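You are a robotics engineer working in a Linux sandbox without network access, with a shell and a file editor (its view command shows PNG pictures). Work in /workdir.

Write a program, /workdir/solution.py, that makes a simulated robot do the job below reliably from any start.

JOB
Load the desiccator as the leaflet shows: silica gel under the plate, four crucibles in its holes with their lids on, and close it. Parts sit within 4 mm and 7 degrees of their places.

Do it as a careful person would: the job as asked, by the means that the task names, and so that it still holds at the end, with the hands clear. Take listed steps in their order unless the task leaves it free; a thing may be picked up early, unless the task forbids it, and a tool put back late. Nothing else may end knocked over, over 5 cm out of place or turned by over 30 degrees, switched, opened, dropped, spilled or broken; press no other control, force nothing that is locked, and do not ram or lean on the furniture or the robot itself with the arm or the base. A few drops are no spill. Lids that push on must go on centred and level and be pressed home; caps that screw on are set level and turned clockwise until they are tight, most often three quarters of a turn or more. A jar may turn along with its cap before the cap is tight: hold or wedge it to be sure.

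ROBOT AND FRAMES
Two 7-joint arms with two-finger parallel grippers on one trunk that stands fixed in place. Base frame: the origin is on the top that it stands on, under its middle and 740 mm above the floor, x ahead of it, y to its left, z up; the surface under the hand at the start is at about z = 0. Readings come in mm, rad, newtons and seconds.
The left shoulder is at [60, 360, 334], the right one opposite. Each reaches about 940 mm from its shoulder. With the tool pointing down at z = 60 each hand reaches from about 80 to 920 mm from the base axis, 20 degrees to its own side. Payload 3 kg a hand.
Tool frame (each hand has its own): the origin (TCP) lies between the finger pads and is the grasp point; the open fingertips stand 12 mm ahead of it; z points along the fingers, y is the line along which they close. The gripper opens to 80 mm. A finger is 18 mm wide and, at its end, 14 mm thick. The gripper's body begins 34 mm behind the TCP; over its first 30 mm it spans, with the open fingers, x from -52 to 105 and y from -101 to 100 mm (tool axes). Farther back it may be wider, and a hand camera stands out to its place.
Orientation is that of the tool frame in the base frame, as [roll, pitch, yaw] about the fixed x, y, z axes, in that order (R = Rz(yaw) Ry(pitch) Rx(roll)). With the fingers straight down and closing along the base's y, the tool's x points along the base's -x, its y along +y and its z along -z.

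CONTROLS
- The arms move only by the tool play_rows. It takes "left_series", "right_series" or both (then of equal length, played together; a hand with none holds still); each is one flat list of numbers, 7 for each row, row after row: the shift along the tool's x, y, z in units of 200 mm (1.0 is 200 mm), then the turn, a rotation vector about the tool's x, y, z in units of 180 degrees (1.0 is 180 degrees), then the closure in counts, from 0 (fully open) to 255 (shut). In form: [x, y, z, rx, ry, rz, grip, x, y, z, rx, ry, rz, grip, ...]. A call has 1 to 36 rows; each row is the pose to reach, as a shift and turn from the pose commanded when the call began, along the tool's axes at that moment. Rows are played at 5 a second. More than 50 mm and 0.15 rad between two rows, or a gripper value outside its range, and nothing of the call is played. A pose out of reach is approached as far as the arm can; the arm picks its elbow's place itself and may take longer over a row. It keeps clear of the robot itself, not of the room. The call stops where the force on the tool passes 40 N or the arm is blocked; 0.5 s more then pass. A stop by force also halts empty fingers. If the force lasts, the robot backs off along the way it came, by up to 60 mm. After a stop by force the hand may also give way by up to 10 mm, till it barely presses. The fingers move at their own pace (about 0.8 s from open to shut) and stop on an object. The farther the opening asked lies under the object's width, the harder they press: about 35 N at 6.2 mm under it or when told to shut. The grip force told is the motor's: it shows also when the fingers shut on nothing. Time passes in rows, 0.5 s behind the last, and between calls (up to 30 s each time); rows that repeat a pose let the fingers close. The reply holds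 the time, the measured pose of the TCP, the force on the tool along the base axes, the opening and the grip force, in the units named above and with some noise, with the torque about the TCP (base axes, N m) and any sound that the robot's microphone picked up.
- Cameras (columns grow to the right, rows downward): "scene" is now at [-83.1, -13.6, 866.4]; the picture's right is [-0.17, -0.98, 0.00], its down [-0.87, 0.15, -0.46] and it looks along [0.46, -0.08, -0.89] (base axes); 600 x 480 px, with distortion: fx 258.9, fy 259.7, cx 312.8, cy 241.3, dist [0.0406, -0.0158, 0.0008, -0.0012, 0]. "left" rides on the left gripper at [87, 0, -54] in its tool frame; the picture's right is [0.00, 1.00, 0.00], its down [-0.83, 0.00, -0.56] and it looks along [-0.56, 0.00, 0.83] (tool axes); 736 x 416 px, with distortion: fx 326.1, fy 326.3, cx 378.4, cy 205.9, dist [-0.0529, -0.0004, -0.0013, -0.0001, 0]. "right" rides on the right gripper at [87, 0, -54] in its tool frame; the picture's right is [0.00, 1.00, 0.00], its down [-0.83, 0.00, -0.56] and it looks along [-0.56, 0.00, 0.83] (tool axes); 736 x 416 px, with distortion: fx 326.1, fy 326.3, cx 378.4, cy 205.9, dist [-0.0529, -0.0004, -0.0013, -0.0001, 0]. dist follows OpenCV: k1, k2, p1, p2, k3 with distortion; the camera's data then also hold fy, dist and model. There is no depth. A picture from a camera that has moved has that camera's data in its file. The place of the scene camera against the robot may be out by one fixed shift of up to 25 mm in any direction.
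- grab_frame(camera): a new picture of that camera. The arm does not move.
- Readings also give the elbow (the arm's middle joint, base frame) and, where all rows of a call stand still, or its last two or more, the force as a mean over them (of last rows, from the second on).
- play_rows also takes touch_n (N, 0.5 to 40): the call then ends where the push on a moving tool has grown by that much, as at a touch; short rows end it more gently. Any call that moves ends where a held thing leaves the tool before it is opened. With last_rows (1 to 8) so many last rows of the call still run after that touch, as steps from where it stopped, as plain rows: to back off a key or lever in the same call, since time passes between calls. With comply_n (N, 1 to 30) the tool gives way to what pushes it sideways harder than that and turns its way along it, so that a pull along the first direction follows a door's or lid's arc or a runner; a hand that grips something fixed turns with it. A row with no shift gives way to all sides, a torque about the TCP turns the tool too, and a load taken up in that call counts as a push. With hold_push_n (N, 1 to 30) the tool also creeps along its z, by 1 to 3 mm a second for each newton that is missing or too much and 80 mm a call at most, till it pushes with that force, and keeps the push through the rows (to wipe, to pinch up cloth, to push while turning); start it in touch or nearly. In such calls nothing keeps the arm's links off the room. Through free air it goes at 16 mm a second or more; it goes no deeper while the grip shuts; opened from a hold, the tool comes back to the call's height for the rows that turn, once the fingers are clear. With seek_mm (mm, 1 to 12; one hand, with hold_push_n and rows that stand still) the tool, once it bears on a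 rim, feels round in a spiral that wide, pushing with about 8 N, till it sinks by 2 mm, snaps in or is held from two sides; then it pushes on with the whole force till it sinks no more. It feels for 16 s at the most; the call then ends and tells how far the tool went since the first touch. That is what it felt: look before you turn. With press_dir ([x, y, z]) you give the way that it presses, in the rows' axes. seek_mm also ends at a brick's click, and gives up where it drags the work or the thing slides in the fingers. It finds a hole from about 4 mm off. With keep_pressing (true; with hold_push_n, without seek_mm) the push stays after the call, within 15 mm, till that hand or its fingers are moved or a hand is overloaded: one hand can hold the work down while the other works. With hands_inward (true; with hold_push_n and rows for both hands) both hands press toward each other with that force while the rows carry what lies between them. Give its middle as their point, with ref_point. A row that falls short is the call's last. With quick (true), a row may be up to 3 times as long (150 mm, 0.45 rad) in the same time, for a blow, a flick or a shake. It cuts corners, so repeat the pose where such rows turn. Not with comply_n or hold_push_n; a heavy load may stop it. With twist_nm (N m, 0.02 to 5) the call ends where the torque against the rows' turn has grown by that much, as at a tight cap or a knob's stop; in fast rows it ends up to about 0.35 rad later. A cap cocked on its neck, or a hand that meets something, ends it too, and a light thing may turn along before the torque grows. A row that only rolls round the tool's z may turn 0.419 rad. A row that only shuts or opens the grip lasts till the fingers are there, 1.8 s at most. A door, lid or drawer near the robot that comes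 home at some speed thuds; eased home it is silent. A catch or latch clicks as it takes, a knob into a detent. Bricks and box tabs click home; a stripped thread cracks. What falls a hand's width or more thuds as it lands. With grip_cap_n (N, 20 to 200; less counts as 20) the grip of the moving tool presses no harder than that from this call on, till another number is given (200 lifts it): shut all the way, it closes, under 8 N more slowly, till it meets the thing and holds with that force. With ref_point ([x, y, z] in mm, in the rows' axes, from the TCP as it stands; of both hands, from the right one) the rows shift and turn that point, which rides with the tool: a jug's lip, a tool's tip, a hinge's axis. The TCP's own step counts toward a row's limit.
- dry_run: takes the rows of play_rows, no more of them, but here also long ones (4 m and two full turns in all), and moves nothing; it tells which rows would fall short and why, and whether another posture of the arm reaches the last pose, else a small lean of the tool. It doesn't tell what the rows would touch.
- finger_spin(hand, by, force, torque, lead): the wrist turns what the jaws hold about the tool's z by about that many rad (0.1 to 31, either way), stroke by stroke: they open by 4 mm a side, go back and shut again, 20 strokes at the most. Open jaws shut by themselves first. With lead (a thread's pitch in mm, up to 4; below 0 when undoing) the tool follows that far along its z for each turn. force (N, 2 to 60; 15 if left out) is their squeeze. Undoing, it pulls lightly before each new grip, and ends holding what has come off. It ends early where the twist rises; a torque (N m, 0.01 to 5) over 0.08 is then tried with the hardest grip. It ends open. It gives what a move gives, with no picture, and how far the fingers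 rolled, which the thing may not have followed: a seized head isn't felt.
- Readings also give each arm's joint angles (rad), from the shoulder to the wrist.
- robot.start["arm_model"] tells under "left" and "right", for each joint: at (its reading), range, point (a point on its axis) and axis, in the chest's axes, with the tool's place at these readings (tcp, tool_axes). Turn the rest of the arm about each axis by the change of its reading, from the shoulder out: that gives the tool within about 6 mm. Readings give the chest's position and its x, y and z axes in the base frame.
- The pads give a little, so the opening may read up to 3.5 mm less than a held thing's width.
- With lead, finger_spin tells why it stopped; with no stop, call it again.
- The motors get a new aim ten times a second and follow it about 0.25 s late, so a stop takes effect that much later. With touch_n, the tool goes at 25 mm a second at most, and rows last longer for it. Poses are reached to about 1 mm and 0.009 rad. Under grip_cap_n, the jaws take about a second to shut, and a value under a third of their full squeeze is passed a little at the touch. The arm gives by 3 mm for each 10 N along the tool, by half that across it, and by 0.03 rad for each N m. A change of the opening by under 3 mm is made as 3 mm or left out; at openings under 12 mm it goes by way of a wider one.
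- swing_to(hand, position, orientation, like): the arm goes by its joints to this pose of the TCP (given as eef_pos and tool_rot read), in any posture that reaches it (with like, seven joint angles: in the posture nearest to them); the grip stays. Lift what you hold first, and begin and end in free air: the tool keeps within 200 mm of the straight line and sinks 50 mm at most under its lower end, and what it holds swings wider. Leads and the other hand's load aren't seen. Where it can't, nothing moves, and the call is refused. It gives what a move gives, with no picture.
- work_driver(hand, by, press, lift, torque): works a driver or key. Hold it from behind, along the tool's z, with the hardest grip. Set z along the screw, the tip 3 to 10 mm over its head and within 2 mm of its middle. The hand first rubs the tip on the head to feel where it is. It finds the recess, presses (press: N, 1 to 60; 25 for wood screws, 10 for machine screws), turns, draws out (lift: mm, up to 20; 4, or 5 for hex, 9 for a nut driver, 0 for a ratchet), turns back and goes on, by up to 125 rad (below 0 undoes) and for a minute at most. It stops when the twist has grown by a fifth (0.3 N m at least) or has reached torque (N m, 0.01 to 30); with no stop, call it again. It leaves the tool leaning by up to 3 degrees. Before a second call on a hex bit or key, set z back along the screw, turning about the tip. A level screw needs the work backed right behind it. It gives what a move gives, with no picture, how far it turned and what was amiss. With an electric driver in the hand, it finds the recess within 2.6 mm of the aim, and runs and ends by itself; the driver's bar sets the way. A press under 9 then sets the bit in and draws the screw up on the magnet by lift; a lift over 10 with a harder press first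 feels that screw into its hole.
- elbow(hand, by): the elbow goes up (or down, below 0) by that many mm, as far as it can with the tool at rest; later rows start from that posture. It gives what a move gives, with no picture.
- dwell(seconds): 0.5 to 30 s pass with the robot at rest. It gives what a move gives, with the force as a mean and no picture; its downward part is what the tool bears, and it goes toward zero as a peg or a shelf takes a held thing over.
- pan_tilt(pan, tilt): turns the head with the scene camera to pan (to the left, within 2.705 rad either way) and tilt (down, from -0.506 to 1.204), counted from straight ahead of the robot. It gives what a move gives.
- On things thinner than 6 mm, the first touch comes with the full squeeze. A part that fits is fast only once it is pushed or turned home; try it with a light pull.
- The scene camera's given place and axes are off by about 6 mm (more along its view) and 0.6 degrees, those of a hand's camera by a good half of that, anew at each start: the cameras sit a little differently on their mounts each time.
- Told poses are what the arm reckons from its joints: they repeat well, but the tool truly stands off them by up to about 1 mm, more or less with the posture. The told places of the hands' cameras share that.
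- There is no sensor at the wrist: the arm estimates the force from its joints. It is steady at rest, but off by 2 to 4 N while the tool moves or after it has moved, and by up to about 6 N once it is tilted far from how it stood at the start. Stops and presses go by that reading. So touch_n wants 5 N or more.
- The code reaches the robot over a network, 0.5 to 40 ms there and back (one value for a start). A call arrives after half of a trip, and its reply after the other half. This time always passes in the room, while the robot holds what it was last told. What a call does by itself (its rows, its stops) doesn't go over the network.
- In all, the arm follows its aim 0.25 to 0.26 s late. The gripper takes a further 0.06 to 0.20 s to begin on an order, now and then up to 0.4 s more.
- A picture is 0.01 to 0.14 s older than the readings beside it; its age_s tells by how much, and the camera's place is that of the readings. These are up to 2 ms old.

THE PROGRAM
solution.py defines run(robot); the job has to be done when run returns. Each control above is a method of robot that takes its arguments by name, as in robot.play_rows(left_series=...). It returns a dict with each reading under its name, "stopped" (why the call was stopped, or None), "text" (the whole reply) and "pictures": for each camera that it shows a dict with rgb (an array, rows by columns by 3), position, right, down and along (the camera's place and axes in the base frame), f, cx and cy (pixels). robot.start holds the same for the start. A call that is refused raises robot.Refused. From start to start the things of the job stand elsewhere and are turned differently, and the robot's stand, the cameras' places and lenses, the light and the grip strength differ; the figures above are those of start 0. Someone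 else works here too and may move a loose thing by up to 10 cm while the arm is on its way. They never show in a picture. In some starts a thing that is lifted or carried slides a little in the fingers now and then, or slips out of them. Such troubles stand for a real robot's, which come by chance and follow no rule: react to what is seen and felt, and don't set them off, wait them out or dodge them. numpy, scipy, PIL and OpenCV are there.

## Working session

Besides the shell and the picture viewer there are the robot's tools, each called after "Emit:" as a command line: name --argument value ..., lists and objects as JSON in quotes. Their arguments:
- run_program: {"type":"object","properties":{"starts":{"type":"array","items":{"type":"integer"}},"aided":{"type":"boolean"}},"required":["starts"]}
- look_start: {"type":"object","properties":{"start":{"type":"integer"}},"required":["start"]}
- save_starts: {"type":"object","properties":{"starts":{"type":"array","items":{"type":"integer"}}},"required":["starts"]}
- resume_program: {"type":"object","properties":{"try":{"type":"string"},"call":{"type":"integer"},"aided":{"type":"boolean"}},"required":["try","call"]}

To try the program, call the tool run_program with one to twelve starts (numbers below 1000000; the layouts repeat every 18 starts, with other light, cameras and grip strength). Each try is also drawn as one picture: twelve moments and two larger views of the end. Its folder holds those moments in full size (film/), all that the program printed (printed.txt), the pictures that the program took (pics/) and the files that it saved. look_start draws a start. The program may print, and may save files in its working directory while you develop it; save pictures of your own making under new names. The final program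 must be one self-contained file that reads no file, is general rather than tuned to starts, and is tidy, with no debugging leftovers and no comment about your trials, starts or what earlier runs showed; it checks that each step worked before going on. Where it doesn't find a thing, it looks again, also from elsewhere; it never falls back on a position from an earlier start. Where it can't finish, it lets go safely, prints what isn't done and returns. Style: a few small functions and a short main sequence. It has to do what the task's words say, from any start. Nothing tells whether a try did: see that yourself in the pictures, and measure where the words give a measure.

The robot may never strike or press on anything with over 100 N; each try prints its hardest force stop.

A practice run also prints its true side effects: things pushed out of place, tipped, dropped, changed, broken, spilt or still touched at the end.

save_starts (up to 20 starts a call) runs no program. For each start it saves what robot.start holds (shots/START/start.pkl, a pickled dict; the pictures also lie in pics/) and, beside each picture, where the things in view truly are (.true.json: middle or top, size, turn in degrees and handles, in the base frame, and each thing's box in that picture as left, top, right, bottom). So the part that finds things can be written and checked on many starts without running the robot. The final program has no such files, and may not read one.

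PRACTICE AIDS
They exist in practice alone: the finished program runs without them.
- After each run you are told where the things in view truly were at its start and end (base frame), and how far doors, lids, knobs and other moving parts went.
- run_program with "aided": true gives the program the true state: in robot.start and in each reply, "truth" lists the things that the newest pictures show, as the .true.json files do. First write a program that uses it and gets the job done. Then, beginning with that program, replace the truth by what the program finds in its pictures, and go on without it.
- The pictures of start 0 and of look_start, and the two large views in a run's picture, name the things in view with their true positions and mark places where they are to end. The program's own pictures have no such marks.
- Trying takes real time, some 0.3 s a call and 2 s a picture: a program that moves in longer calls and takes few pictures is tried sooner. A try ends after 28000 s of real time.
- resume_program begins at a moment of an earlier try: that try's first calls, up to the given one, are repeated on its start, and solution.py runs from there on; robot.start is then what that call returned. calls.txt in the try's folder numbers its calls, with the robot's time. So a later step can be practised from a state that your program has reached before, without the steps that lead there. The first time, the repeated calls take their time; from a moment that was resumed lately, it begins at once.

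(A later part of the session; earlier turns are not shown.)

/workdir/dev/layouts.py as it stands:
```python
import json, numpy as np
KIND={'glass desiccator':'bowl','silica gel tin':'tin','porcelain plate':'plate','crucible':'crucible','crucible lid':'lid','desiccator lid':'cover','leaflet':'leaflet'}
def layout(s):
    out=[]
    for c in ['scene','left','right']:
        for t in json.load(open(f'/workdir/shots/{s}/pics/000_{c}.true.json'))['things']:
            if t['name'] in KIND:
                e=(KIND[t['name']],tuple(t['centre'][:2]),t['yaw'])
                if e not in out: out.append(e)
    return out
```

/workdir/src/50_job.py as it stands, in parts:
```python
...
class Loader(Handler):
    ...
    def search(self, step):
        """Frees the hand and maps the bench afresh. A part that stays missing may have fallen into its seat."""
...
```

```bash
cd /workdir && cat src/50_job.py; cat dev/trace.py; cat dev/judge.py; cat dev/sum.sh
```

```text
# ---------------------------------------------------------------- handling

GRIP_N, TOUCH_N = 30, 6
LEANS = {0: 0, 15: 6, -15: 6, -30: 6, -45: 7, 27: 8, -56: 9}  # degrees, and what each costs: it means a second grasp
LOWEST = 61.  # of the TCP in the desiccator; below that the hand would sit on the flange
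BOTH = dict.fromkeys(HANDS, 0)


def grasp_point(thing, axes):
    """Where the TCP goes so that the pads lie on the thing's axis."""
    reach_down = 9 * (abs(axes[2, 0]) + abs(axes[2, 2]))
    return thing.foot + max(thing.part.hold_z, thing.part.floor_z + reach_down) * thing.axes[:, 2] - 3 * axes[:, 2]


def grasp_ways(thing, yaws=None):
    """Ways along the tool's axis to a grasp, from well above or, at a cost, from close by."""
    if yaws is not None:
        choices = [(yaw, 0, 0) for yaw in yaws]
    elif thing.part.fallen:  # the fingers close about across it, and the hand leans so that it has far to turn
        skews = abs(np.sin(YAWS) * np.sin(thing.part.fallen))
        leans = np.where(np.cos(YAWS) > 0, min(LEANS), max(LEANS))
        choices = [(thing.pose[5] + yaw, lean, 25 * skew + abs(lean - best) / 5) for lean in LEANS
                   for yaw, skew, best in zip(YAWS, skews, leans) if skew < .5 and abs(np.cos(yaw)) > .1]
    else:
        choices = [(yaw, lean, cost) for lean, cost in LEANS.items() for yaw in YAWS]
    choices = [(pointing(yaw, np.radians(lean)), cost) for yaw, lean, cost in choices]
    return [Way(axes, grasp_point(thing, axes) - np.outer([back, back / 2, 0], axes[:, 2]), cost + extra)
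            for axes, cost in choices for back, extra in ((CRUISE, 0), (60, 2))]


class Handler(Bench):
    """Takes things up and sets them down."""

    def grasp_cost(self, thing, hands, skip=()):
        return self.cost(hands, grasp_ways(thing), thing.part.width + 22, [thing, *skip])

    def stays(self, thing):
        """Looks at a thing once more. False if it is no longer where the map had it."""
        view, mapped = self.view(), thing.pose.copy()
        if match([view], thing, self.scene())[1] < .25:  # too little of it could show from here
            return True
        seen = self.locate(view, thing, LOOSE if self.within(thing) else LEVEL)
        turned = thing.part.fallen % np.pi and abs(thing.pose[5] - mapped[5]) > .2
        return seen and not turned and apart(thing.foot, mapped) < 8

    def close_in(self, thing, way):
        """Goes down a way to a grasp, looking again from afar and from close by. False if the thing has moved."""
        if not self.stays(thing):
            return False
        short = thing.part.height - thing.part.hold_z + 26
        self.move(grasp_point(thing, way.axes) - short * way.axes[:, 2], way.axes)
        if not self.within(thing) and not self.stays(thing):
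            return False
        return self.move(grasp_point(thing, way.axes), way.axes, step=5, touch_n=8)

    def yaws_at(self, foot):
        """How a hand may be turned in the desiccator. Near the wall, the fingers have to close along it."""
        x, y, _ = foot - self.bowl.foot
        return np.arctan2(y, x) + np.array([0, np.pi]) if np.hypot(x, y) > 20 else YAWS

    def pick(self, thing, hands):
        inside = self.within(thing)
        opening = thing.part.width + (thing.part.play if inside else 22)
        tried = []
        while len(tried) < 5:
            ways = grasp_ways(thing, self.yaws_at(thing.foot) if inside else None)
            for way, other in product(ways, tried):  # after a miss it is better to come from another side
                way.cost += 3 * max(way.axes[:, 0] @ other.axes[:, 0], 0)
            way = self.reach(hands, ways, opening, self.desiccator() if inside else [thing])
            tried.append(way)
            self.set_grip(opening)
            if self.close_in(thing, way):
                self.set_grip(0, grip_cap_n=GRIP_N)
                if abs(self.opening - thing.part.width) < 4:
                    position, axes = self.pose()
                    self.things.remove(thing)
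                    self.held = thing.moved(-position @ axes, axes.T)
                    self.move([position + 15 * UP, way.points[0]], way.axes)
                    return
                self.set_grip(opening)
            self.move([self.pose()[0] - 20 * way.axes[:, 2], way.points[0]], way.axes)
        raise Setback(f"the {thing.kind} could not be grasped")

    def hang(self, axes):
        """From the TCP to the point under the held thing's middle, as low as the thing reaches."""
        thing, part = self.held.moved(0, axes), self.held.part
        depth = (part.hull @ thing.axes[2]).min() if part.fallen else 0
        return thing.foot + np.r_[thing.axes[:2, 2] * part.height / 2, depth]

    def lower(self, spot, axes):
        """Takes the held thing straight down to a spot. False if it met something on the way."""
        end, inside = spot - self.hang(axes), apart(spot, self.bowl.foot) < 80
        self.move([[*end[:2], self.pose()[0][2] - 10], end + (115 - spot[2] if inside else 25) * UP], axes)
        end[2] = max(end[2], LOWEST * inside)
        if self.move(end + 4 * UP, axes, step=4, touch_n=TOUCH_N):
            self.move(end, axes, step=1, touch_n=TOUCH_N)
        return self.pose()[0][2] - end[2] < 2.3

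    def release(self, z):
        """Lets go of the held thing, which is to come to rest at that height."""
        thing, self.held = self.held.moved(*self.pose()), None
        self.set_grip(thing.part.width + thing.part.play)
        thing.pose[2:5] = z, 0, 0
        self.things.append(thing)

    def withdraw(self):
        """Backs the hand up and out of the things."""
        position, axes = self.pose()
        if position[2] < 170:
            self.move([position - 25 * axes[:, 2], position - 25 * axes[:, 2] + (170 - position[2]) * UP], axes)

    def set_aside(self):
        """Sets the held thing down on a free patch of the bench, as nearly upright as the hand can turn it."""
        held, spots = self.held, np.array([(x, y, 0.) for x in range(200, 640, 40) for y in range(-400, 401, 40)])
        room = np.minimum(self.room_gaps(spots + 20 * UP), post_gaps(spots, KEEP_OUT) - 40) - held.part.radius
        costs = np.maximum(70 - room, 0) / 10 + np.linalg.norm(spots - [400, 0, 0], axis=1) / 70
        lean = -np.arcsin(held.axes[0, 2]) - np.sign(held.axes[0, 0]) * held.part.fallen
        turns = [pointing(yaw, lean.clip(*np.radians([min(LEANS), max(LEANS)]))) for yaw in YAWS[::2]]
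        ways = [Way(axes, spots[i] - self.hang(axes) + np.outer([100, 50, 0], UP), costs[i], spots[i])
                for i in np.flatnonzero(room > 20) for axes in turns]
        way = self.reach({self.active: 0}, ways, held.part.width + held.part.play)
        self.feel_held(self.view())
        self.lower(way.note, way.axes)
        self.release(0)
        self.withdraw()
        if held.part.fallen:
            self.survey()

    def slide_bowl(self, thing):
        """Takes the desiccator by its flange and slides it a little away from a thing that it bars the way to."""
        spots = self.home + ring(40, 0, count=16)[:, :3]
        spots = spots[self.room_gaps(spots + 10 * UP, self.desiccator()) > BOWL.radius]
        shift = max(spots, key=lambda spot: apart(spot, thing.foot), default=self.bowl.foot) - self.bowl.foot
        if np.linalg.norm(shift) < 10 or self.grasp_cost(thing, BOTH, self.things) == np.inf:
            raise Setback(f"no arm gets at the {thing.kind}")
        ways, opening = [], BOWL.width + 8
        for side, yaw in product((1, -1), (1, -1)):
            flange = side * 85 * shift / np.linalg.norm(shift) + 91 * UP
            points = self.bowl.foot + flange + [CRUISE * UP, 0 * UP, shift]
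            ways.append(Way(pointing(np.arctan2(shift[1], shift[0]) + yaw * np.pi / 2), points, 1 - side, flange))
        way = self.reach(BOTH, ways, opening, self.desiccator())
        self.set_grip(opening)
        if not self.locate(self.view(), self.bowl):
            raise Setback("the desiccator is gone")
        point = self.bowl.foot + way.note
        self.move(point + 30 * UP, way.axes)
        if self.move(point, way.axes, step=5, touch_n=8):
            self.set_grip(0, grip_cap_n=GRIP_N)
            self.move(point + shift, way.axes, step=2, touch_n=25)
            self.set_grip(opening)
        self.move(self.pose()[0] + CRUISE * UP, way.axes)
        self.locate(self.view(), self.bowl)

    def make_room(self, thing):
        """Clears the way to a thing: sets a neighbour aside, or else slides the desiccator."""
        others = [other for other in self.things if other is not thing and other not in self.desiccator()]
        for other in sorted(others, key=lambda other: apart(other.foot, thing.foot) - other.part.radius)[:3]:
            if max(self.grasp_cost(thing, BOTH, [other]), self.grasp_cost(other, BOTH)) < np.inf:
                self.pick(other, BOTH)
                return self.set_aside()
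        self.slide_bowl(thing)

    def clear_ways(self):
        """If the desiccator is going to be in the way, it is slid now, while it has no load that could shift."""
        parts = [thing for thing in self.things if thing not in self.desiccator()]
        for thing in parts:
            if self.grasp_cost(thing, BOTH, parts) == np.inf:
                with suppress(Setback):
                    self.slide_bowl(thing)


# ---------------------------------------------------------------- the job

# Each crucible is looked at again before the lids go on, and each lid before the cover.
ORDER = [0, 1, 2, 3, 4, 5, 2, 3, 4, 6, 7, 8, 9, 6, 7, 8, 10]


class Loader(Handler):
    """Puts the parts in their seats and checks them there."""

    def seat(self, step):
        """Where the foot of a step's part belongs, and the thing that it sits on."""
        part = STEPS[step]
        host = self.placed[1] if part is CRUCIBLE else self.placed[step - 4] if part is LID else self.bowl
        foot = host.foot + (host.axes @ HOLES[step - 2] if part is CRUCIBLE else 0)
        return np.r_[foot[:2], part.seat_z], host

    def inside(self, step):
        """The part in the desiccator that is meant for a step's seat, if there is one."""
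        return next(filter(self.within, self.loose(STEPS[step].kind)), None)

    def closed(self):
        return any(thing.part is COVER for thing in self.desiccator())

    def seat_ways(self, step, hang):
        """Ways from above the desiccator down to a seat, for a part whose foot lies at hang in the tool's frame."""
        ways, yaws = [], self.yaws_at(self.seat(step)[0])
        if self.held and self.held.part is PLATE:  # it goes in square, as the leaflet shows it
            yaws = np.radians([45, 135, 225, 315]) - self.held.moved(0, pointing(0)).pose[5]
        for axes in map(pointing, yaws):
            end = self.seat(step)[0] - axes @ hang
            heights = [ABOVE - 40, 140, max(end[2], LOWEST)]
            ways.append(Way(axes, np.array([self.bowl.foot + ABOVE * UP] + [[*end[:2], z] for z in heights])))
        return ways

    def fetch(self, part, step):
        """Takes up such a part with the fingers straight down, in a hand that can take it to the step's seat."""
        ways = self.seat_ways(step, (part.hold_z + 3) * UP)
        costs = {hand: self.cost({hand: 0}, ways, part.width + part.play, self.desiccator()) for hand in HANDS}
        hands = {hand: min(cost - min(costs.values()), 8) for hand, cost in costs.items()}
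        for _ in range(8):
            costs = {thing: self.grasp_cost(thing, hands) for thing in self.loose(part.kind)}
            if not costs:
                raise Setback(f"no {part.kind} is to be seen")
            thing = min(costs, key=costs.get)
            if costs[thing] == np.inf:
                self.make_room(thing)
                continue
            self.pick(thing, hands)
            if hands[self.active] < 8 and thing.part is part and self.held.axes[2, 2] < -.99:
                return
            self.set_aside()
        raise Setback(f"no hand can take a {part.kind} to its place")

    def rack(self):
        """The plate with the rims of the crucibles in it, which show how it is turned once they hide its holes."""
        rims = [CRUCIBLE.edges[0] + [*hole[:2], CRUCIBLE.seat_z - PLATE.seat_z, 0, 0, 0]
                for step, hole in enumerate(HOLES, 2) if step in self.placed]
        return Thing(replace(PLATE, edges=PLATE.edges + rims), self.placed[1].pose)

    def look_in(self, step):
        """A picture from above the desiccator, with the desiccator and the host of a step's part measured in it."""
        if not self.held and np.linalg.norm(self.pose()[0] - self.bowl.foot - ABOVE * UP) > 20:
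            self.hover(BOTH)
        view = self.view()
        if not self.closed() and not self.locate(view, self.bowl):
            raise Setback("the desiccator is gone")
        host = self.seat(step)[1]
        if host is not self.bowl:
            self.locate(view, self.rack() if host.part is PLATE else host, SHIFTED)
        return view

    def jolted(self, view):
        """Whether the desiccator has moved. Its flange cannot be told from the cover's, so then the lids show it."""
        if self.closed():
            lids = [thing for thing in self.things if thing.part is LID]
            return np.mean([match([view], lid, self.scene(), 2)[0] for lid in lids]) < .4
        return apart(self.bowl.foot, self.stand) > 5

    def levelled(self, axes):
        """These tool axes, leaned a little if the held part would otherwise come down askew."""
        thing = self.held.moved(0, axes)
        lean = min(thing.tilt - .7 / thing.part.radius, .085)
        return cv2.Rodrigues(thing.pose[3:] * [-1, -1, 0] * lean / thing.tilt)[0] @ axes if lean > 0 else axes

    def put_in(self, step):
        """Seats the held part and lets go of it. If it does not go in, it is set aside for a fresh grasp."""
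        part = self.held.part
        for _ in range(3):
            ways = self.seat_ways(step, self.held.foot)
            way = self.reach({self.active: 0}, ways, part.width + part.play, self.desiccator())
            self.feel_held(self.look_in(step))
            if apart(self.bowl.foot, way.points[0]) > 8:
                continue
            seated = self.lower(self.seat(step)[0] + part.spare * UP, self.levelled(way.axes))
            if seated:
                self.release(part.seat_z)
            self.withdraw()
            self.move(way.points[0], way.axes)
            if seated:
                return
        self.set_aside()

    def sits(self, thing, step):
        """Whether a part in the desiccator is well within 4 mm and 7 degrees of its seat."""
        part = thing.part
        for _ in range(2):
            view = self.look_in(step)
            if part is TIN:
                self.stand = self.bowl.foot.copy()
            elif self.jolted(view):
                raise Jolt
            thing.pose[2:5] = part.seat_z, 0, 0
            seen = self.locate(view, thing, LOOSE)
            if seen and thing.tilt < np.radians(5) and abs(thing.foot[2] - part.seat_z) < 3:
                thing.pose[2:5] = part.seat_z, 0, 0
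                fit([view], thing, LEVEL, self.scene(), (3, 1))
                if apart(thing.foot, self.seat(step)[0]) < part.slack:
                    return True
            posture = self.joints(self.active)
            self.swing(np.r_[posture[:6], posture[6] + (2 if posture[6] < -.8 else -2)])
        if not seen:
            self.things.remove(thing)
            raise Setback(f"the {thing.kind} does not show in the desiccator")
        return False

    def centre(self, tin):
        """The fingers cannot reach the tin on the desiccator's floor, so it is drawn along with a crucible's foot."""
        self.fetch(CRUCIBLE, 0)
        lag, heading = .5, 0 * UP  # by how much the tin stays behind the hand, and which way it was drawn last
        for _ in range(5):
            way = self.reach({self.active: 0}, self.seat_ways(0, self.held.foot), 45, self.desiccator())
            view = self.look_in(0)
            self.feel_held(view)
            miss = (self.bowl.foot - tin.foot) * [1, 1, 0] if self.locate(view, tin) else 0 * UP
            if np.linalg.norm(miss) < 1.5:
                break
            lag, heading = np.clip(lag + miss @ heading, 0, 5), miss / np.linalg.norm(miss)
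            self.lower(tin.foot + (TIN.height - 2.5) * UP, way.axes)
            position, axes = self.pose()
            self.move(position + miss + lag * heading - .7 * UP, axes, step=2)
            self.move([self.pose()[0] + 30 * UP, way.points[0]], axes)
        self.set_aside()

    def search(self, step):
        """Frees the hand and maps the bench afresh. A part that stays missing may have fallen into its seat."""
        self.withdraw()
        if self.held:
            self.set_aside()
        self.set_grip(30)
        self.survey()
        if self.missing(STEPS[step].kind) and not self.inside(step):
            self.things.append(standing(STEPS[step], self.seat(step)[0]))

    def take_out(self, step):
        """Moves a step's part from the desiccator to the bench. True once it is out."""
        if thing := self.inside(step):
            self.look_in(step)
            self.pick(thing, BOTH)
            self.set_aside()
        return not self.inside(step)

    def advance(self, step):
        """Does what a step needs next. True once its part is seen to sit in its seat."""
        part, thing = STEPS[step], self.inside(step)
        if not thing:
            self.fetch(part, step)
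            self.put_in(step)
        elif self.sits(thing, step):
            self.placed[step] = thing
        elif part is TIN:
            self.centre(thing)
        else:  # on the bench it stands straight again for a fresh grasp
            self.take_out(step)
        return step in self.placed

    def persist(self, action, step):
        """Repeats an action on a step's part until it is done. After a setback, the bench is searched first."""
        self.placed.pop(step, None)
        trouble = None
        for _ in range(12):
            try:
                if trouble:
                    self.search(step)
                trouble = None
                if action(step):
                    return
            except Setback as why:
                trouble = why
        raise Setback(trouble or f"the {STEPS[step].kind} would not go into its place")

    def load(self):
        """One go at the whole job, from the tin up. False if a jolt calls for another."""
        for step in range(len(STEPS) - 1, 0, -1):
            self.persist(self.take_out, step)
        self.survey()
        self.clear_ways()
        with suppress(Jolt):
            for step in ORDER:
                self.persist(self.advance, step)
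        return len(self.placed) == len(STEPS)

    def get_ready(self):
        """Lifts both hands above everything before the arms swing to their rests."""
        for hand in HANDS:
            self.active, self.grip[hand] = hand, 160
            position, axes = self.pose()
            self.move([*position[:2], 450], axes, step=40)
        for hand in HANDS:
            self.active = hand
            self.park()

    def stand_down(self):
        """Sets down whatever is still held and takes the hands away."""
        with suppress(Setback):
            if self.held:
                self.withdraw()
                self.set_aside()
        with suppress(Setback):
            if self.active:
                self.withdraw()
                self.park()


def run(robot):
    loader = Loader(robot)
    try:
        loader.get_ready()
        if not any(loader.load() for _ in range(3)):
            raise Setback("the desiccator does not stay put")
        print("The desiccator is loaded and closed.")
    except (Setback, robot.Refused) as why:
        left = [part.kind for step, part in enumerate(STEPS) if step not in loader.placed]
        print(f"Stopped: {why}. Not in place: {', '.join(left)}.")
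    loader.stand_down()


# ======== development tracing
import time as _time, pickle as _pickle, traceback as _tb
_KIND={'glass desiccator':'bowl','silica gel tin':'tin','porcelain plate':'plate','crucible':'crucible','crucible lid':'lid','desiccator lid':'cover'}
_run = run
def _name(t): return t.kind + ('/%.0f' % np.degrees(t.part.fallen) if t.part.fallen else '')
def run(robot):
    np.set_printoptions(precision=1, suppress=True, linewidth=200)
    out = open('out.txt', 'w'); LOG = []; stack = []; state = {}; spent = {}; t0 = _time.time()
    def P(*a): print(*a, file=out, flush=True)
    grab = robot.grab_frame
    class Robot:
        def __getattr__(self, k):
            f = getattr(robot, k)
            if k not in ('play_rows', 'swing_to', 'dry_run'): return f
            def g(**a):
                t = _time.time()
                try: return f(**a)
                finally: spent[k] = spent.get(k, 0) + _time.time() - t; state['n'] = state.get('n', 0) + 1
            return g
        def grab_frame(self, camera):
            t = _time.time(); r = grab(camera=camera); spent['pic'] = spent.get('pic', 0) + _time.time() - t; state['n'] = state.get('n', 0) + 1; A = state['A']
            state['truth'] = r.get('truth', [])
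            LOG.append(dict(tag='/'.join(stack), hand=camera, pic={k: v for k, v in r['pictures'][camera].items() if k != 'rgb'}, truth=state['truth'],
                read={k: v for k, v in A.read.items() if k not in ('pictures', 'truth', 'arm_model')}, mounts={h: m.copy() for h, m in A.mounts.items()},
                things=[(_name(t), t.pose.copy()) for t in A.things], leaflet=A.leaflet and A.leaflet.pose.copy(), held=A.held and (_name(A.held), A.held.pose.copy())))
            return r
    def true(thing):
        c = [t for t in state.get('truth', []) if _KIND.get(t['name']) == thing.kind]
        mid = thing.foot + thing.axes[:, 2] * thing.part.height / 2
        return min(c, key=lambda t: np.linalg.norm(t['centre'] - mid)) if c else None
    def err(thing):
        t = true(thing); return t and (thing.foot + thing.axes[:, 2] * thing.part.height / 2 - t['centre'], t['tilt'])
    def wrap(name, after=None):
        f = getattr(Loader, name)
        def g(A, *a, **k):
            state['A'] = A; stack.append(name + ''.join(':' + x.kind for x in a if isinstance(x, Thing)))
            try: r = f(A, *a, **k)
            except (Setback, Jolt, robot.Refused) as e:
                if not getattr(e, 'told', 0): e.told = 1; P('!!', type(e).__name__, str(e)[:150], '/'.join(stack), A.active and A.pose()[0], 't%.0f' % A.read['clock'], 'pic', len(LOG) - 1, 'call', state.get('n'))
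                raise
            finally: stack.pop()
            if after: after(A, r, *a, **k)
            return r
        setattr(Loader, name, g)
    def called(A, r, control, **k):
        if r['stopped'] and 'as was asked' not in r['stopped']: P('!! STOP', control, r['stopped'][:90], '/'.join(stack), A.pose()[0], 't%.0f' % r['clock'])
    def surveyed(A, r, *a):
        P('survey t%.0f' % A.read['clock'], len(A.things), 'pic', len(LOG) - 1, 'call', state['n'], ' '.join('%s(%d,%d)%s' % (t.kind[:2], *t.foot[:2], ' FALLEN%.0f yaw %.0f' % tuple(np.degrees([t.part.fallen, t.pose[5]])) if t.part.fallen else '') for t in A.things if t.part.fallen), [(t['name'], t['centre'], t['tilt'], t['yaw']) for t in {t['name'] + str(t['centre']): t for l in LOG[-6:] for t in l['truth'] if t['tilt'] > 10 and t['name'] in _KIND}.values()])
    def sat(A, r, thing, step):
        t, h = true(thing), true(A.seat(step)[1]); seat = A.seat(step)[0]
        tr = t and h and (np.array(t['centre']) - h['centre'] - (seat - A.seat(step)[1].foot))[:2]
        bad = t and h and (np.linalg.norm(tr) > 3.6 or t['tilt'] > 6)
        if state.get('sat') != id(thing) and id(thing) in state.setdefault('seen', set()) and r and not bad: return
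        state.setdefault('seen', set()).add(id(thing)); state['sat'] = id(thing); state.setdefault('keep', []).append(thing)
        P('!! BAD' if bad and r else '  ' if r else '!! no', 'sits', step, thing.kind, thing.foot - seat, 'tilt %.0f' % np.degrees(thing.tilt), 'true', tr, t and t['tilt'], 'pic', len(LOG) - 1)
    def lowered(A, r, foot, axes, *a):
        P('  ' if r else '!! miss', 'lower', A.held.kind, 'dz %.1f' % (A.pose()[0][2] + A.hang(A.pose()[1])[2] - foot[2]), 'touch' if A.read['stopped'] else '', 'held', A.held.foot, np.degrees(A.held.axes[:2, 2]), state.get('helderr'))
    def felt(A, r, view):
        e = err(A.held.moved(*A.pose())); b = err(A.bowl)
        state['helderr'] = e and b and ((e[0] - b[0]) @ A.pose()[1], e[1])
    def closed(A, r, thing, way):
        if not r: P('!! close_in', thing.kind, thing.foot, A.read['stopped'] and 'touch', 'pic', len(LOG) - 1)
    def picked(A, r, thing, *a, **k):
        P('pick', _name(thing), thing.foot, A.active[0], 'lean %.0f' % np.degrees(-np.arcsin(A.held.axes[0, 2])), 'w%.1f' % A.opening, 't%.0f' % A.read['clock'])
    hooks = dict(call=called, survey=surveyed, sits=sat, lower=lowered, feel_held=felt, close_in=closed, pick=picked,
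                 calibrate=lambda A, r, v: P('mounts', *[np.r_[m[:3], np.degrees(m[3:])] for m in A.mounts.values()]),
                 slide_bowl=lambda A, r, g: P('!! slid', g.kind, g.foot, A.bowl.foot, err(A.bowl)), make_room=lambda A, r, t: P('!! made room', t.kind, t.foot), centre=lambda A, r, t: P('!! centred', t.foot - A.bowl.foot))
    for name in ('call survey sits lower feel_held close_in pick calibrate centre put_in set_aside fetch reach take_out clear_ways get_ready look_in slide_bowl make_room').split():
        if hasattr(Loader, name): wrap(name, hooks.get(name))
    try: _run(Robot())
    except Exception: P('CRASH', _tb.format_exc()); raise
    finally:
        _pickle.dump(LOG, open('log.pkl', 'wb')); A = state['A']
        P('END placed', len(A.placed), 't%.0f' % A.read['clock'], 'real %.0f cpu %.0f' % (_time.time() - t0, _time.process_time()), {k: round(v) for k, v in spent.items()}, 'pics', len(LOG))
import pickle,glob,sys,numpy as np
def judge(T):
    g=lambda n:[t for t in T if t['name']==n]
    if not g('glass desiccator'): return None
    b=np.array(g('glass desiccator')[0]['centre'][:2]); r={}
    d=lambda t,p:float(np.linalg.norm(np.array(t['centre'][:2])-p))
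    for k,n in (('tin','silica gel tin'),('plate','porcelain plate'),('cover','desiccator lid')):
        r[k]=[(d(t,b),t['tilt']) for t in g(n)]
    p=g('porcelain plate')
    if p:
        a=np.radians(p[0]['yaw']+45+90*np.arange(4)); H=np.array(p[0]['centre'][:2])+47*np.c_[np.cos(a),np.sin(a)]
        r['cr']=[(min(d(t,h) for h in H),t['tilt']) for t in g('crucible')]
        r['lid']=[(min(d(t,h) for h in H),t['tilt']) for t in g('crucible lid')]
    return r
if __name__=='__main__':
    W={}
    for d in sorted(sum((glob.glob('/workdir/runs/%s_start*'%p) for p in sys.argv[1:]),[])):
        try: L=pickle.load(open(d+'/log.pkl','rb'))
        except Exception: continue
        r=judge(L[-1]['truth']) if L else None
        if not r or 'cover' not in L[-1]['tag']: print(d[14:],'unfinished'); continue
        m={k:(max(x[0] for x in v),max(x[1] for x in v),len(v)) if v else None for k,v in r.items()}
        for k,v in m.items():
            if v: W.setdefault(k,[]).append(v[:2])
        if any(not v or v[0]>3 or v[1]>4 for v in m.values()): print(d[14:],{k:v and '%.1f/%d(%d)'%v for k,v in m.items()})
    for k,v in W.items(): print(k,len(v),'mm',np.round(np.percentile(np.array(v)[:,0],[50,90,100]),1),'deg',np.percentile(np.array(v)[:,1],[50,90,100]))
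for d in $(ls -d /workdir/runs/$1_* | sort -V); do echo "== $(basename $d)"; grep -E '^(!!|END|CRASH|survey|Trace|  File|[A-Za-z]*Error)' $d/out.txt | cut -c1-${2:-170}; done
```

```bash
cd /workdir && cut -c1-220 runs/042_start267/out.txt | tail -40; ls runs/042_start267; grep -n "" runs/042_start267/calls.txt | sed -n 1,5p
```

```text
   sits 2 crucible [-0.1  0.   0. ] tilt 0 true [-0.1 -0.7] 0 pic 29
pick crucible [340.2 279.7   0. ] r lean 0 w38.1 t251
   lower crucible dz 1.6 touch held [ 1.2  0.3 34.7] [-0.1 -0.1] (array([ 3.3, -1.6, -1.6]), 0)
!! no sits 3 crucible [0.3 2.1 0.6] tilt 6 true [ 0.6 -0.1] 5 pic 34
pick crucible [ 319.3 -107.6   33.7] r lean 5 w38.1 t285
   lower crucible dz 0.7  held [ 1.1 -0.2 34.8] [-4.1  1.7] (array([ 1.7,  0.1, -0. ]), 1)
pick crucible [399.1   0.7   0. ] l lean 0 w38.1 t319
   lower crucible dz 0.7  held [-0.4 -0.8 34. ] [1.2 1. ] (array([ 1.1, -1.2, -0.9]), 0)
   sits 3 crucible [-0.6 -0.8  0. ] tilt 0 true [ 0.6 -0.1] 3 pic 41
pick crucible [251.1 135.4   0. ] l lean -0 w38.1 t343
   lower crucible dz 0.7  held [-1.9  1.1 35.8] [ 2.1 -0.2] (array([0.3, 0.6, 0.9]), 0)
   sits 4 crucible [0.2 0.1 0. ] tilt 0 true [-0.5 -0. ] 1 pic 45
pick crucible [131.9 120.9   0. ] l lean -30 w38.1 t369
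   lower crucible dz 0.6 touch held [-16.5  -0.6  30.3] [28.5  1.2] (array([ 0.4, -0.3, -0.2]), 1)
pick crucible [400.    1.2   0. ] l lean 0 w38.1 t392
   lower crucible dz 0.9  held [-0.7 -1.3 33.4] [1.1 2.1] (array([ 0.7, -0.3, -1. ]), 1)
   sits 5 crucible [-0.1  0.5  0. ] tilt 0 true [0.1 0.4] 0 pic 52
pick lid [ 125.9 -148.1    0. ] l lean -0 w10.8 t421
   lower lid dz 0.1  held [-0.9 -0.2 24.1] [3.1 0.2] (array([ 0.5, -0.7,  0. ]), 0)
   sits 6 lid [-0.3  0.6  0. ] tilt 0 true [0. 0.] 1 pic 59
pick lid [ 304.4 -548.1    0. ] r lean -0 w10.8 t461
!! Refused it found no way there; nothing moved put_in/reach/call [ 434.1 -441.2  173.6] t463 pic 61 call 335
!! Refused it found no way there; nothing moved put_in/reach/call [ 440.7 -208.2  152.9] t465 pic 61 call 337
   lower lid dz 0.3  held [ 0.2  1.  25.1] [ 1.9 -0.5] (array([ 0.9, -0.8,  0.6]), 0)
   sits 7 lid [ 0.3 -0.2  0. ] tilt 0 true [ 0. -1.] 2 pic 63
!! Refused it found no way there; nothing moved fetch/pick:lid/reach/call [584.  351.1 513.2] t486 pic 63 call 352
!! Refused it found no way there; nothing moved fetch/pick:lid/reach/call [552.2 -59.6 372.3] t488 pic 63 call 354
!! STOP play_rows stopped in row 1 (left hand): the force on the tool passed its limit at 40 N (the readings fetch/pick:lid [ 215.2 -335.6   23.8] t497
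pick lid [ 215.3 -335.4    0. ] l lean -0 w10.8 t499
   lower lid dz 0.2  held [ 0.7  0.6 24.5] [1.3 0.3] (array([0.8, 0.9, 0.7]), 0)
   sits 8 lid [0.8 0.1 0. ] tilt 0 true [1. 0.] 0 pic 67
pick lid [ 167.5 -428.1    0. ] r lean -56 w10.6 t528
   lower lid dz 0.2  held [-18.7  -1.6  17.4] [47.   0.6] (array([ 0. , -1.8, -0.3]), 0)
pick lid [398.5   0.8   0. ] l lean -0 w10.8 t556
   lower lid dz 0.5  held [-0.3  0.5 24.1] [ 2.  -0.1] (array([-0. , -0.1,  0.5]), 0)
   sits 9 lid [0.8 0.3 0. ] tilt 0 true [1. 0.] 0 pic 74
pick cover [ 392.3 -375.9    0. ] r lean -0 w33.9 t592
   lower cover dz -0.1  held [ 0.4 -0.  70.5] [ 0.4 -0.1] (array([-0.9, -0.7,  0.9]), 0)
   sits 10 cover [ 0.8 -0.5  0. ] tilt 0 true [ 1. -1.] 0 pic 81
END placed 11 t608 real 677 cpu 45 {'play_rows': 255, 'swing_to': 235, 'dry_run': 6, 'pic': 62} pics 82
calls.txt
film
film.png
log.pkl
out.txt
pics
printed.txt
solution.py
1:1 1.1 s play_rows
2:2 2.6 s play_rows
3:3 4.8 s swing_to
4:4 6.7 s swing_to
5:5 8.5 s swing_to
```

```bash
cd /workdir && cut -c1-220 runs/042_start260/out.txt | head -90
```

```text
mounts [ 1.5 -1.6  4.2 -0.   0.4  0.3] [-0.7  0.5 -0.5 -0.2 -0.1 -0.3]
survey t64 12 pic 11 call 51  []
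!! slid lid [ 175.7 -293.2    0. ] [ 260.4 -103.8    0. ] (array([-0.6,  1.2,  0. ]), 0)
pick tin [181.2  46.5   0. ] l lean -0 w57.0 t109
   lower tin dz 29.1  held [-0.1 -0.3 26.4] [ 0.1 -0.4] (array([ 0.9,  0.4, -0.2]), 0)
!! no sits 0 tin [-5.2  7.5  0. ] tilt 0 true [-5.  7.] 0 pic 18
pick crucible [609.5 199.1   0. ] l lean -0 w37.8 t149
   lower crucible dz 2.1  held [ 0.2 -0.3 33.5] [0.  0.7] (array([ 1.2,  0.1, -0.5]), 0)
   lower crucible dz 0.3  held [-0.6  0.1 34.3] [ 0.9 -0. ] (array([0.8, 0.6, 0. ]), 1)
!! centred [-0.1 -0.9  6. ]
   sits 0 tin [-0.1 -0.9  0. ] tilt 0 true [ 0. -1.] 0 pic 24
pick plate [448.2 113.5   0. ] l lean 0 w17.3 t188
   lower plate dz 0.3  held [ 0.2  0.3 42.1] [-0.   0.1] (array([ 0.4, -0.1,  0.5]), 0)
   sits 1 plate [0.1 0.5 0. ] tilt 0 true [0. 0.] 0 pic 28
pick crucible [279.4  80.3   0. ] l lean -0 w38.7 t215
   lower crucible dz 0.6  held [-0.1 -0.1 34.1] [0.7 0.7] (array([ 0.6,  0.3, -0.3]), 0)
   sits 2 crucible [-0.1 -0.2  0. ] tilt 0 true [-0.5 -0. ] 0 pic 32
pick crucible [223.4 175.3   0. ] r lean 0 w38.4 t250
   lower crucible dz -0.1  held [ 0.  -0.3 35.3] [ 1.7 -0.4] (array([-0.6, -0.6,  0.1]), 1)
   sits 3 crucible [-0.1 -0.1  0. ] tilt 0 true [0.1 0.4] 0 pic 36
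pick crucible [313.2 257.    0. ] r lean 0 w38.4 t278
   lower crucible dz -0.1  held [ 0.2 -0.3 34.7] [ 0.2 -0.8] (array([ 0.3, -0.2,  0.1]), 1)
   sits 4 crucible [0.4 0.  0. ] tilt 0 true [0.4 0.9] 1 pic 40
pick crucible [397.6 -16.1   0. ] l lean -0 w38.7 t310
   lower crucible dz -0.1  held [-0.3  0.5 35.3] [ 1.2 -0.1] (array([-0.2, -0.6,  0.1]), 0)
   sits 5 crucible [-0.2 -0.   0. ] tilt 0 true [-0.5  0. ] 1 pic 44
pick lid [ 522.3 -127.6    0. ] l lean 0 w10.6 t344
   lower lid dz 0.6  held [ 0.7  0.3 23.1] [2.8 0.3] (array([ 0.5,  0.7, -0. ]), 1)
   sits 6 lid [-0.7  0.5  0. ] tilt 0 true [-1.  0.] 1 pic 51
pick lid [ 269.5 -373.2    0. ] l lean -0 w10.9 t380
   lower lid dz 0.4  held [-0.7 -0.3 23.4] [ 4.1 -0.9] (array([-0.3,  0.4, -0.3]), 0)
   sits 7 lid [-0.5 -0.   0. ] tilt 0 true [0. 0.] 1 pic 55
pick lid [ 422.7 -144.6    0. ] l lean -0 w10.9 t410
   lower lid dz 0.1  held [ 1.   0.2 24.7] [ 3.4 -0. ] (array([-0.3, -0.4,  0.8]), 1)
   sits 8 lid [-0.3 -0.3  0. ] tilt 0 true [-1.  1.] 0 pic 59
pick lid [ 174.9 -293.4    0. ] l lean 27 w10.6 t441
!! miss lower lid dz 7.1 touch held [10.2 -0.2 24.1] [-26.2  -0.1] (array([-3.5, -0. , -6.9]), 0)
pick lid [439.1  -0.6   0. ] l lean -0 w10.9 t460
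   lower lid dz 0.5  held [ 1.6  0.3 23.7] [3.4 0.3] (array([ 1.1, -0.4, -0.1]), 0)
   sits 9 lid [-0.3  0.9  0. ] tilt 0 true [0. 1.] 1 pic 66
pick cover [ 441.5 -361.6    0. ] r lean -0 w33.3 t497
!! miss lower cover dz 7.2 touch held [-0.6 -0.4 70.1] [0.3 0.2] (array([  1.4,   0.7, -10. ]), 0)
!! miss lower cover dz 5.1 touch held [-0.6 -0.4 70.1] [0.3 0.2] (array([ 3.4,  0.5, -7.7]), 1)
   lower cover dz 0.7  held [-2.2 -0.5 76.5] [ 0.1 -0.3] (array([ 0.9, -0.5, -1. ]), 0)
!! Jolt  sits:cover [ 265.  -103.7  234.9] t516 pic 75 call 383
pick cover [ 263.5 -102.9   89.6] l lean -2 w33.3 t533
   lower cover dz 0.8  held [-1.8 -0.1 67.7] [0.1 0.2] (array([-1.3,  0.1, -0.1]), 1)
pick lid [ 227.4 -133.    62.8] l lean 0 w10.9 t562
   lower lid dz 0.5  held [-0.2  0.2 23.3] [1.  0.1] (array([-0.4, -0.1,  0.3]), 1)
pick lid [233.9 -66.7  62.8] l lean -1 w10.6 t595
   lower lid dz 0.4  held [-0.5  0.1 24.8] [2.7 0.2] (array([ 0.7,  0.3, -0.5]), 1)
pick lid [299.6 -72.2  62.6] l lean 0 w10.9 t625
   lower lid dz 0.6  held [ 0.2  0.7 23.5] [ 2.1 -0.2] (array([ 0.4,  1.2, -0.2]), 1)
pick lid [ 293.  -136.4   63.6] l lean 0 w10.6 t657
   lower lid dz 0.1  held [ 0.7  0.4 23.7] [3.2 0.4] (array([0.6, 0.5, 0.5]), 1)
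!! close_in crucible [ 226.9 -133.9   33.7] touch pic 92
pick crucible [ 228.4 -132.4   33.6] l lean -1 w38.7 t698
   lower crucible dz 0.1  held [-1.   1.2 35.2] [ 1.6 -1. ] (array([ 0.9,  1.3, -0. ]), 1)
!! close_in crucible [232.3 -65.6  33.1] touch pic 96
pick crucible [232.7 -67.3  33. ] l lean 0 w38.4 t747
   lower crucible dz 0.1  held [-0.2  0.3 35.8] [0.8 0. ] (array([ 1. ,  0.4, -0.4]), 0)
pick crucible [298.7 -70.4  32.7] l lean 1 w38.4 t782
   lower crucible dz 1.0  held [ 0.5  2.5 35.1] [-0.6 -3.2] (array([ 0.3,  0.3, -0.6]), 3)
pick crucible [ 294.3 -138.1   33.4] l lean 0 w38.4 t810
   lower crucible dz -0.1  held [-0.1  0.8 35.6] [ 0.1 -0.2] (array([ 0.6,  0.3, -0.1]), 0)
pick plate [ 262.3 -102.5   41.7] l lean 0 w17.3 t832
   lower plate dz 0.5  held [ 1.4  0.3 42.4] [-1.6  0.2] (array([ 0.7,  0.5, -0.5]), 2)
survey t871 12 pic 113 call 658  []
pick plate [200.2 121.8   0. ] r lean -0 w17.3 t891
   lower plate dz -0.3  held [-0.9  0.6 42.2] [ 0.3 -0.2] (array([ 0.2, -0. ,  0.1]), 0)
   sits 1 plate [-0.9  0.5  0. ] tilt 0 true [-1.  0.] 0 pic 118
pick crucible [ 439.8 -321.     0. ] l lean -0 w38.4 t924
   lower crucible dz 0.6  held [-0.3 -0.5 34.7] [0.9 1.3] (array([-0.3, -0.1,  0.8]), 1)
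   sits 2 crucible [-0.5  0.2  0. ] tilt 0 true [0.2 0.3] 2 pic 122
pick crucible [559.4 359.8   0. ] l lean -0 w37.8 t961
   lower crucible dz 0.5  held [-0.8 -0.1 34.6] [0.7 0.6] (array([0.2, 0.6, 0.1]), 0)
   sits 3 crucible [ 0.1 -0.1  0. ] tilt 0 true [0.7 0.1] 0 pic 126
pick crucible [440.2 320.    0. ] l lean -0 w37.4 t988
   lower crucible dz 0.6  held [ 0.1 -3.4 33.7] [1.4 4.4] (array([-0.5, -0.6,  0.6]), 6)
   sits 4 crucible [ 0.2 -1.   0. ] tilt 0 true [-0.2 -0.3] 3 pic 130
pick crucible [520.1   0.1   0. ] l lean -0 w38.1 t1016
   lower crucible dz 0.1  held [-0.7  0.3 35.6] [ 1.3 -0.3] (array([-0.5, -0.2,  0.6]), 0)
   sits 5 crucible [-0.6 -0.5  0. ] tilt 0 true [-0.3 -0.7] 1 pic 134
pick lid [ 438.9 -199.8    0. ] l lean -0 w10.9 t1052
   lower lid dz 0.0  held [ 0.9  0.2 24.2] [2.9 0.4] (array([0.2, 0.6, 0.6]), 0)
   sits 6 lid [-1.1  0.1  0. ] tilt 0 true [-2.  0.] 1 pic 141
pick lid [ 317.8 -280.6    0. ] l lean 0 w10.9 t1090
   lower lid dz 0.5  held [ 0.2  0.4 23.9] [ 2.8 -0.2] (array([-0. ,  0.1,  0.5]), 0)
   sits 7 lid [-0.   0.1  0. ] tilt 0 true [0. 0.] 0 pic 145
pick lid [479.3 -80.2   0. ] l lean 0 w10.9 t1116
```

```bash
cd /workdir && python - <<'E'
import glob,re,numpy as np
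n=0
for f in sorted(glob.glob('runs/0[2-4]*_start*/out.txt')):
    for l in open(f):
        m=re.search(r'lower (\w+) dz (\S+).*array\(\[([^\]]*)\]\), (\d+)',l)
        if m:
            e=np.array([float(x) for x in m.group(3).split(',')]); n+=1
            if abs(e[2])>3 or np.hypot(*e[:2])>3.2: print(f[5:-8],l.strip()[:150])
print(n)
E
```

```text
020_start11 lower crucible dz 0.3  held [ 4.9 -0.7 18.3] [-12.7  -0.9] (array([-4.2,  0.4, -2.5]), 147)
020_start14 lower crucible dz 1.8 touch held [-3.5  0.9 17.9] [14.6 -0.2] (array([ 1.7,  1.2, -4. ]), 117)
020_start7 lower crucible dz 0.8  held [-3.6 -0.4 17.9] [15.2 -0.3] (array([-1.2,  0.6, -5. ]), 117)
021_start10 !! miss lower lid dz 3.2 touch held [ 3.4 -1.4 20.6] [2.1 3.8] (array([ 3.3, -0.2, -3.4]), 0)
021_start10 !! miss lower lid dz 3.9 touch held [ 3.5 -1.6 20.2] [2.2 4. ] (array([ 3.6,  0.2, -4.5]), 2)
021_start10 !! miss lower lid dz 2.7 touch held [ 3.  -1.3 21.4] [1.9 3. ] (array([ 2.8, -0.1, -3.1]), 2)
024_start14 lower crucible dz 0.1  held [ 8.1  0.1 16.3] [-24.9   0.1] (array([ 0.4, -0.5, -5.2]), 1)
025_start7 lower crucible dz -0.1  held [ 7.9 -1.  17. ] [-25.4  -0.4] (array([ 1.2,  0.5, -3.8]), 1)
025_start7 lower lid dz -0.0  held [-11.6  -0.3  16.6] [40.4 -0.3] (array([-0.2, -1.2, -4.3]), 128)
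025_start7 lower lid dz 0.9  held [-0.6 -0.9 19. ] [-0.1  0.4] (array([ 3.8, -1. , -4.3]), 111)
025_start7 lower lid dz 0.5  held [-6.6 -0.1 21.2] [13.5  0.4] (array([-4.9,  0.5, -3.1]), 97)
025_start7 lower lid dz 0.6  held [-3.5 -0.2 17.5] [14.7  0.4] (array([ 3.9, -0.9, -2.5]), 97)
025_start7 lower lid dz 0.3  held [-10.8   0.6  13.8] [40.5 -0.3] (array([ 4.8, -0.8, -1.3]), 71)
028_start100 lower lid dz -0.0  held [ 7.5 -1.  25.6] [-13.1   0.6] (array([-2.4, -2.2,  1.1]), 0)
041_start249 lower cover dz 1.9 touch held [-2.6  2.4 71.3] [-0.7 -1.9] (array([-3. , -8.5, -1.2]), 2)
042_start260 !! miss lower lid dz 7.1 touch held [10.2 -0.2 24.1] [-26.2  -0.1] (array([-3.5, -0. , -6.9]), 0)
042_start260 !! miss lower cover dz 7.2 touch held [-0.6 -0.4 70.1] [0.3 0.2] (array([  1.4,   0.7, -10. ]), 0)
042_start260 !! miss lower cover dz 5.1 touch held [-0.6 -0.4 70.1] [0.3 0.2] (array([ 3.4,  0.5, -7.7]), 1)
042_start267 lower crucible dz 1.6 touch held [ 1.2  0.3 34.7] [-0.1 -0.1] (array([ 3.3, -1.6, -1.6]), 0)
1112
```

```bash
cd /workdir && sed -n 340,365p runs/042_start267/calls.txt; cat runs/042_start267/printed.txt | tail; cat dev/plan.py; cat dev/vis.py | head -60
```

```text
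340 468.9 s grab_frame
341 470.7 s play_rows
342 473.8 s play_rows
343 475.1 s play_rows
344 476.2 s play_rows
345 477.7 s play_rows
346 478.8 s play_rows
347 478.9 s grab_frame
348 483.7 s swing_to
349 486.1 s swing_to
350 487.9 s swing_to
351 489.8 s swing_to
352 491.7 s swing_to
353 491.7 s dry_run
354 492.8 s play_rows
355 492.8 s grab_frame
356 494.2 s play_rows
357 494.2 s grab_frame
358 496.1 s play_rows
359 497.2 s play_rows
360 498.9 s play_rows
361 500.7 s swing_to
362 502.4 s swing_to
363 502.4 s dry_run
364 502.4 s grab_frame
365 504.2 s play_rows
The desiccator is loaded and closed.
import sys,pickle,time,types,glob; sys.path[:0]=['/workdir/dev']
exec(''.join(open(f).read() for f in sorted(glob.glob('/workdir/src/*.py'))))
from layouts import layout

PARTS={p.kind:p for p in (LEAFLET,BOWL,COVER,PLATE,TIN,CRUCIBLE,LID)}; PARTS.update({'%s/%.0f'%(p.kind,np.degrees(p.fallen)):p for p in sum(FALLEN,[])})
def upright(k,foot,yaw=0.): return standing(PARTS[k],foot,yaw)
np.set_printoptions(precision=1,suppress=True,linewidth=170)
def make(s):
    st=pickle.load(open(f'/workdir/shots/{s}/start.pkl','rb'))
    A=Loader(types.SimpleNamespace(start=st))
    for k,p,y in layout(s):
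        if k=='leaflet':
            a=np.radians(y+90); A.leaflet=upright(k,np.r_[np.array(p)-96.5*np.array([np.cos(a),np.sin(a)]),0],a)
        else:
            A.things.append(upright(k,[*p,0]))
            if k=='bowl': A.bowl=A.things[-1]
    for h in HANDS: A.read[h+'_joint angles']=REST
    return A
if __name__=='__main__':
  for s in map(int,sys.argv[1:]):
    A=make(s); out=[]
    for kind in ('tin','plate','crucible','lid','cover'):
        for t in [t for t in A.things if t.kind==kind]:
            r=next(A.ranked(BOTH,grasp_ways(t),t.part.width+22,[t]),None)
            out.append('%s(%d,%d):'%(kind[:2],*t.foot[:2])+('BLOCKED' if not r else '%.0f%s'%(r[0],r[1][0])))
        A.things=[t for t in A.things if t.kind!=kind]
    print(s,'bowl',A.bowl.foot[:2],len(out),' '.join(out),flush=True)
def from_log(l):
    A=Loader(types.SimpleNamespace(start=l['read'])); A.things=[Thing(PARTS[k],p.copy()) for k,p in l['things']]
    A.bowl=next(t for t in A.things if t.kind=='bowl'); A.leaflet=Thing(LEAFLET,l['leaflet']); A.active=l['hand']; A.held=l['held'] and Thing(PARTS[l['held'][0]],l['held'][1]); A.mounts=l['mounts']
    return A
import sys,glob; sys.path.insert(0,'/workdir/dev')
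import data
from data import runs,log,sheet,KIND
exec(''.join(open(f).read() for f in sorted(glob.glob('/workdir/src/[012]*.py'))))

PARTS={p.kind:p for p in (LEAFLET,BOWL,COVER,PLATE,TIN,CRUCIBLE,LID)}; PARTS.update({'%s/%.0f'%(p.kind,np.degrees(p.fallen)):p for p in sum(FALLEN,[])})
def upright(k,foot,yaw=0.): return standing(PARTS[k],foot,yaw)
np.set_printoptions(precision=2,suppress=True,linewidth=170)
def balls_of(read,hand):
    out=[MAST,[(x,y,z,r) for x,y,r,top in FEET for z in np.arange(top-r*.5,0,-50)]]
    for h in HANDS:
        c,r=arm_balls(h,np.array(read[h+'_joint angles']),[finger_balls(read[h+'_grip_width'])])
        b=np.c_[c,r]
        if h==hand:
            p=np.array(read[h+'_eef_pos']); ax=Rotation.from_euler('xyz',read[h+'_tool_rot']).as_matrix()
            f=finger_balls(read[h+'_grip_width']); b=np.vstack([b[:MIDDLE],np.c_[p+f[:,:3]@ax.T,f[:,3]+2]])
        out.append(b)
    return np.vstack(out)
def view(l,mounts=None):
    v=View(data.pic(l),(mounts or l['mounts'])[l['hand']],balls_of(l['read'],l['hand'])); v.l=l; return v
def toolpose(l):
    h=l['hand']; return np.array(l['read'][h+'_eef_pos']),Rotation.from_euler('xyz',l['read'][h+'_tool_rot']).as_matrix()
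def mapped(l): return [Thing(PARTS[k],p.copy()) for k,p in l['things']]
def truth(l):
    out=[]
    for t in l['truth']:
        k=KIND.get(t['name'])
        if k=='leaflet':
            a=np.radians(t['yaw']+90); th=upright(k,np.r_[np.array(t['centre'][:2])-96.5*np.array([np.cos(a),np.sin(a)]),0],a)
        elif k:
            f=np.array(t['centre'],float)-PARTS[k].height/2*UP
            if f[2]<2: f[2]=0
            th=upright(k,f,np.radians(t['yaw']+45))
        else: continue
        th.t=t; out.append(th)
    return out
def copy(t): return Thing(t.part,t.pose.copy())
def draw(v,things,scene,scale=2,crop=None,reach=1):
    im=cv2.resize(np.ascontiguousarray(v.picture['rgb']),None,fx=scale,fy=scale,interpolation=cv2.INTER_CUBIC)
    for t in things:
        loc,found,_,s,o=v.snap(t,reach,scene)
        for u,si,oi in zip(v.project(t.foot+loc@t.axes.T),s,o):
            cv2.circle(im,tuple(int(x) for x in np.round((u+.5)*scale-.5)),1,(0,255,0) if si>FAINT and abs(oi)<1.2 else (255,0,0),-1)
    if crop: im=im[max(0,crop[1]*scale):crop[3]*scale,max(0,crop[0]*scale):crop[2]*scale]
    return im
def around(v,p,r): 
    u=v.project(np.array(p,float)).astype(int); return [u[0]-r,u[1]-r,u[0]+r,u[1]+r]
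def calibrated(L):
    mounts={h:np.zeros(6) for h in HANDS}
    V=[view(l,mounts) for l in L[1:13]]
    b=next(copy(t) for l in L[1:13] for t in truth(l) if t.kind=='bowl'); b0=b.pose.copy()
    fit(V,b,LEVEL,[],(10,5,2,1),[(m,MOUNT) for m in mounts.values()]+[(v.sway,SWAY) for v in V])
    return mounts,V,b,b0
YAWS = np.radians(np.arange(-180, 180, 15))
```

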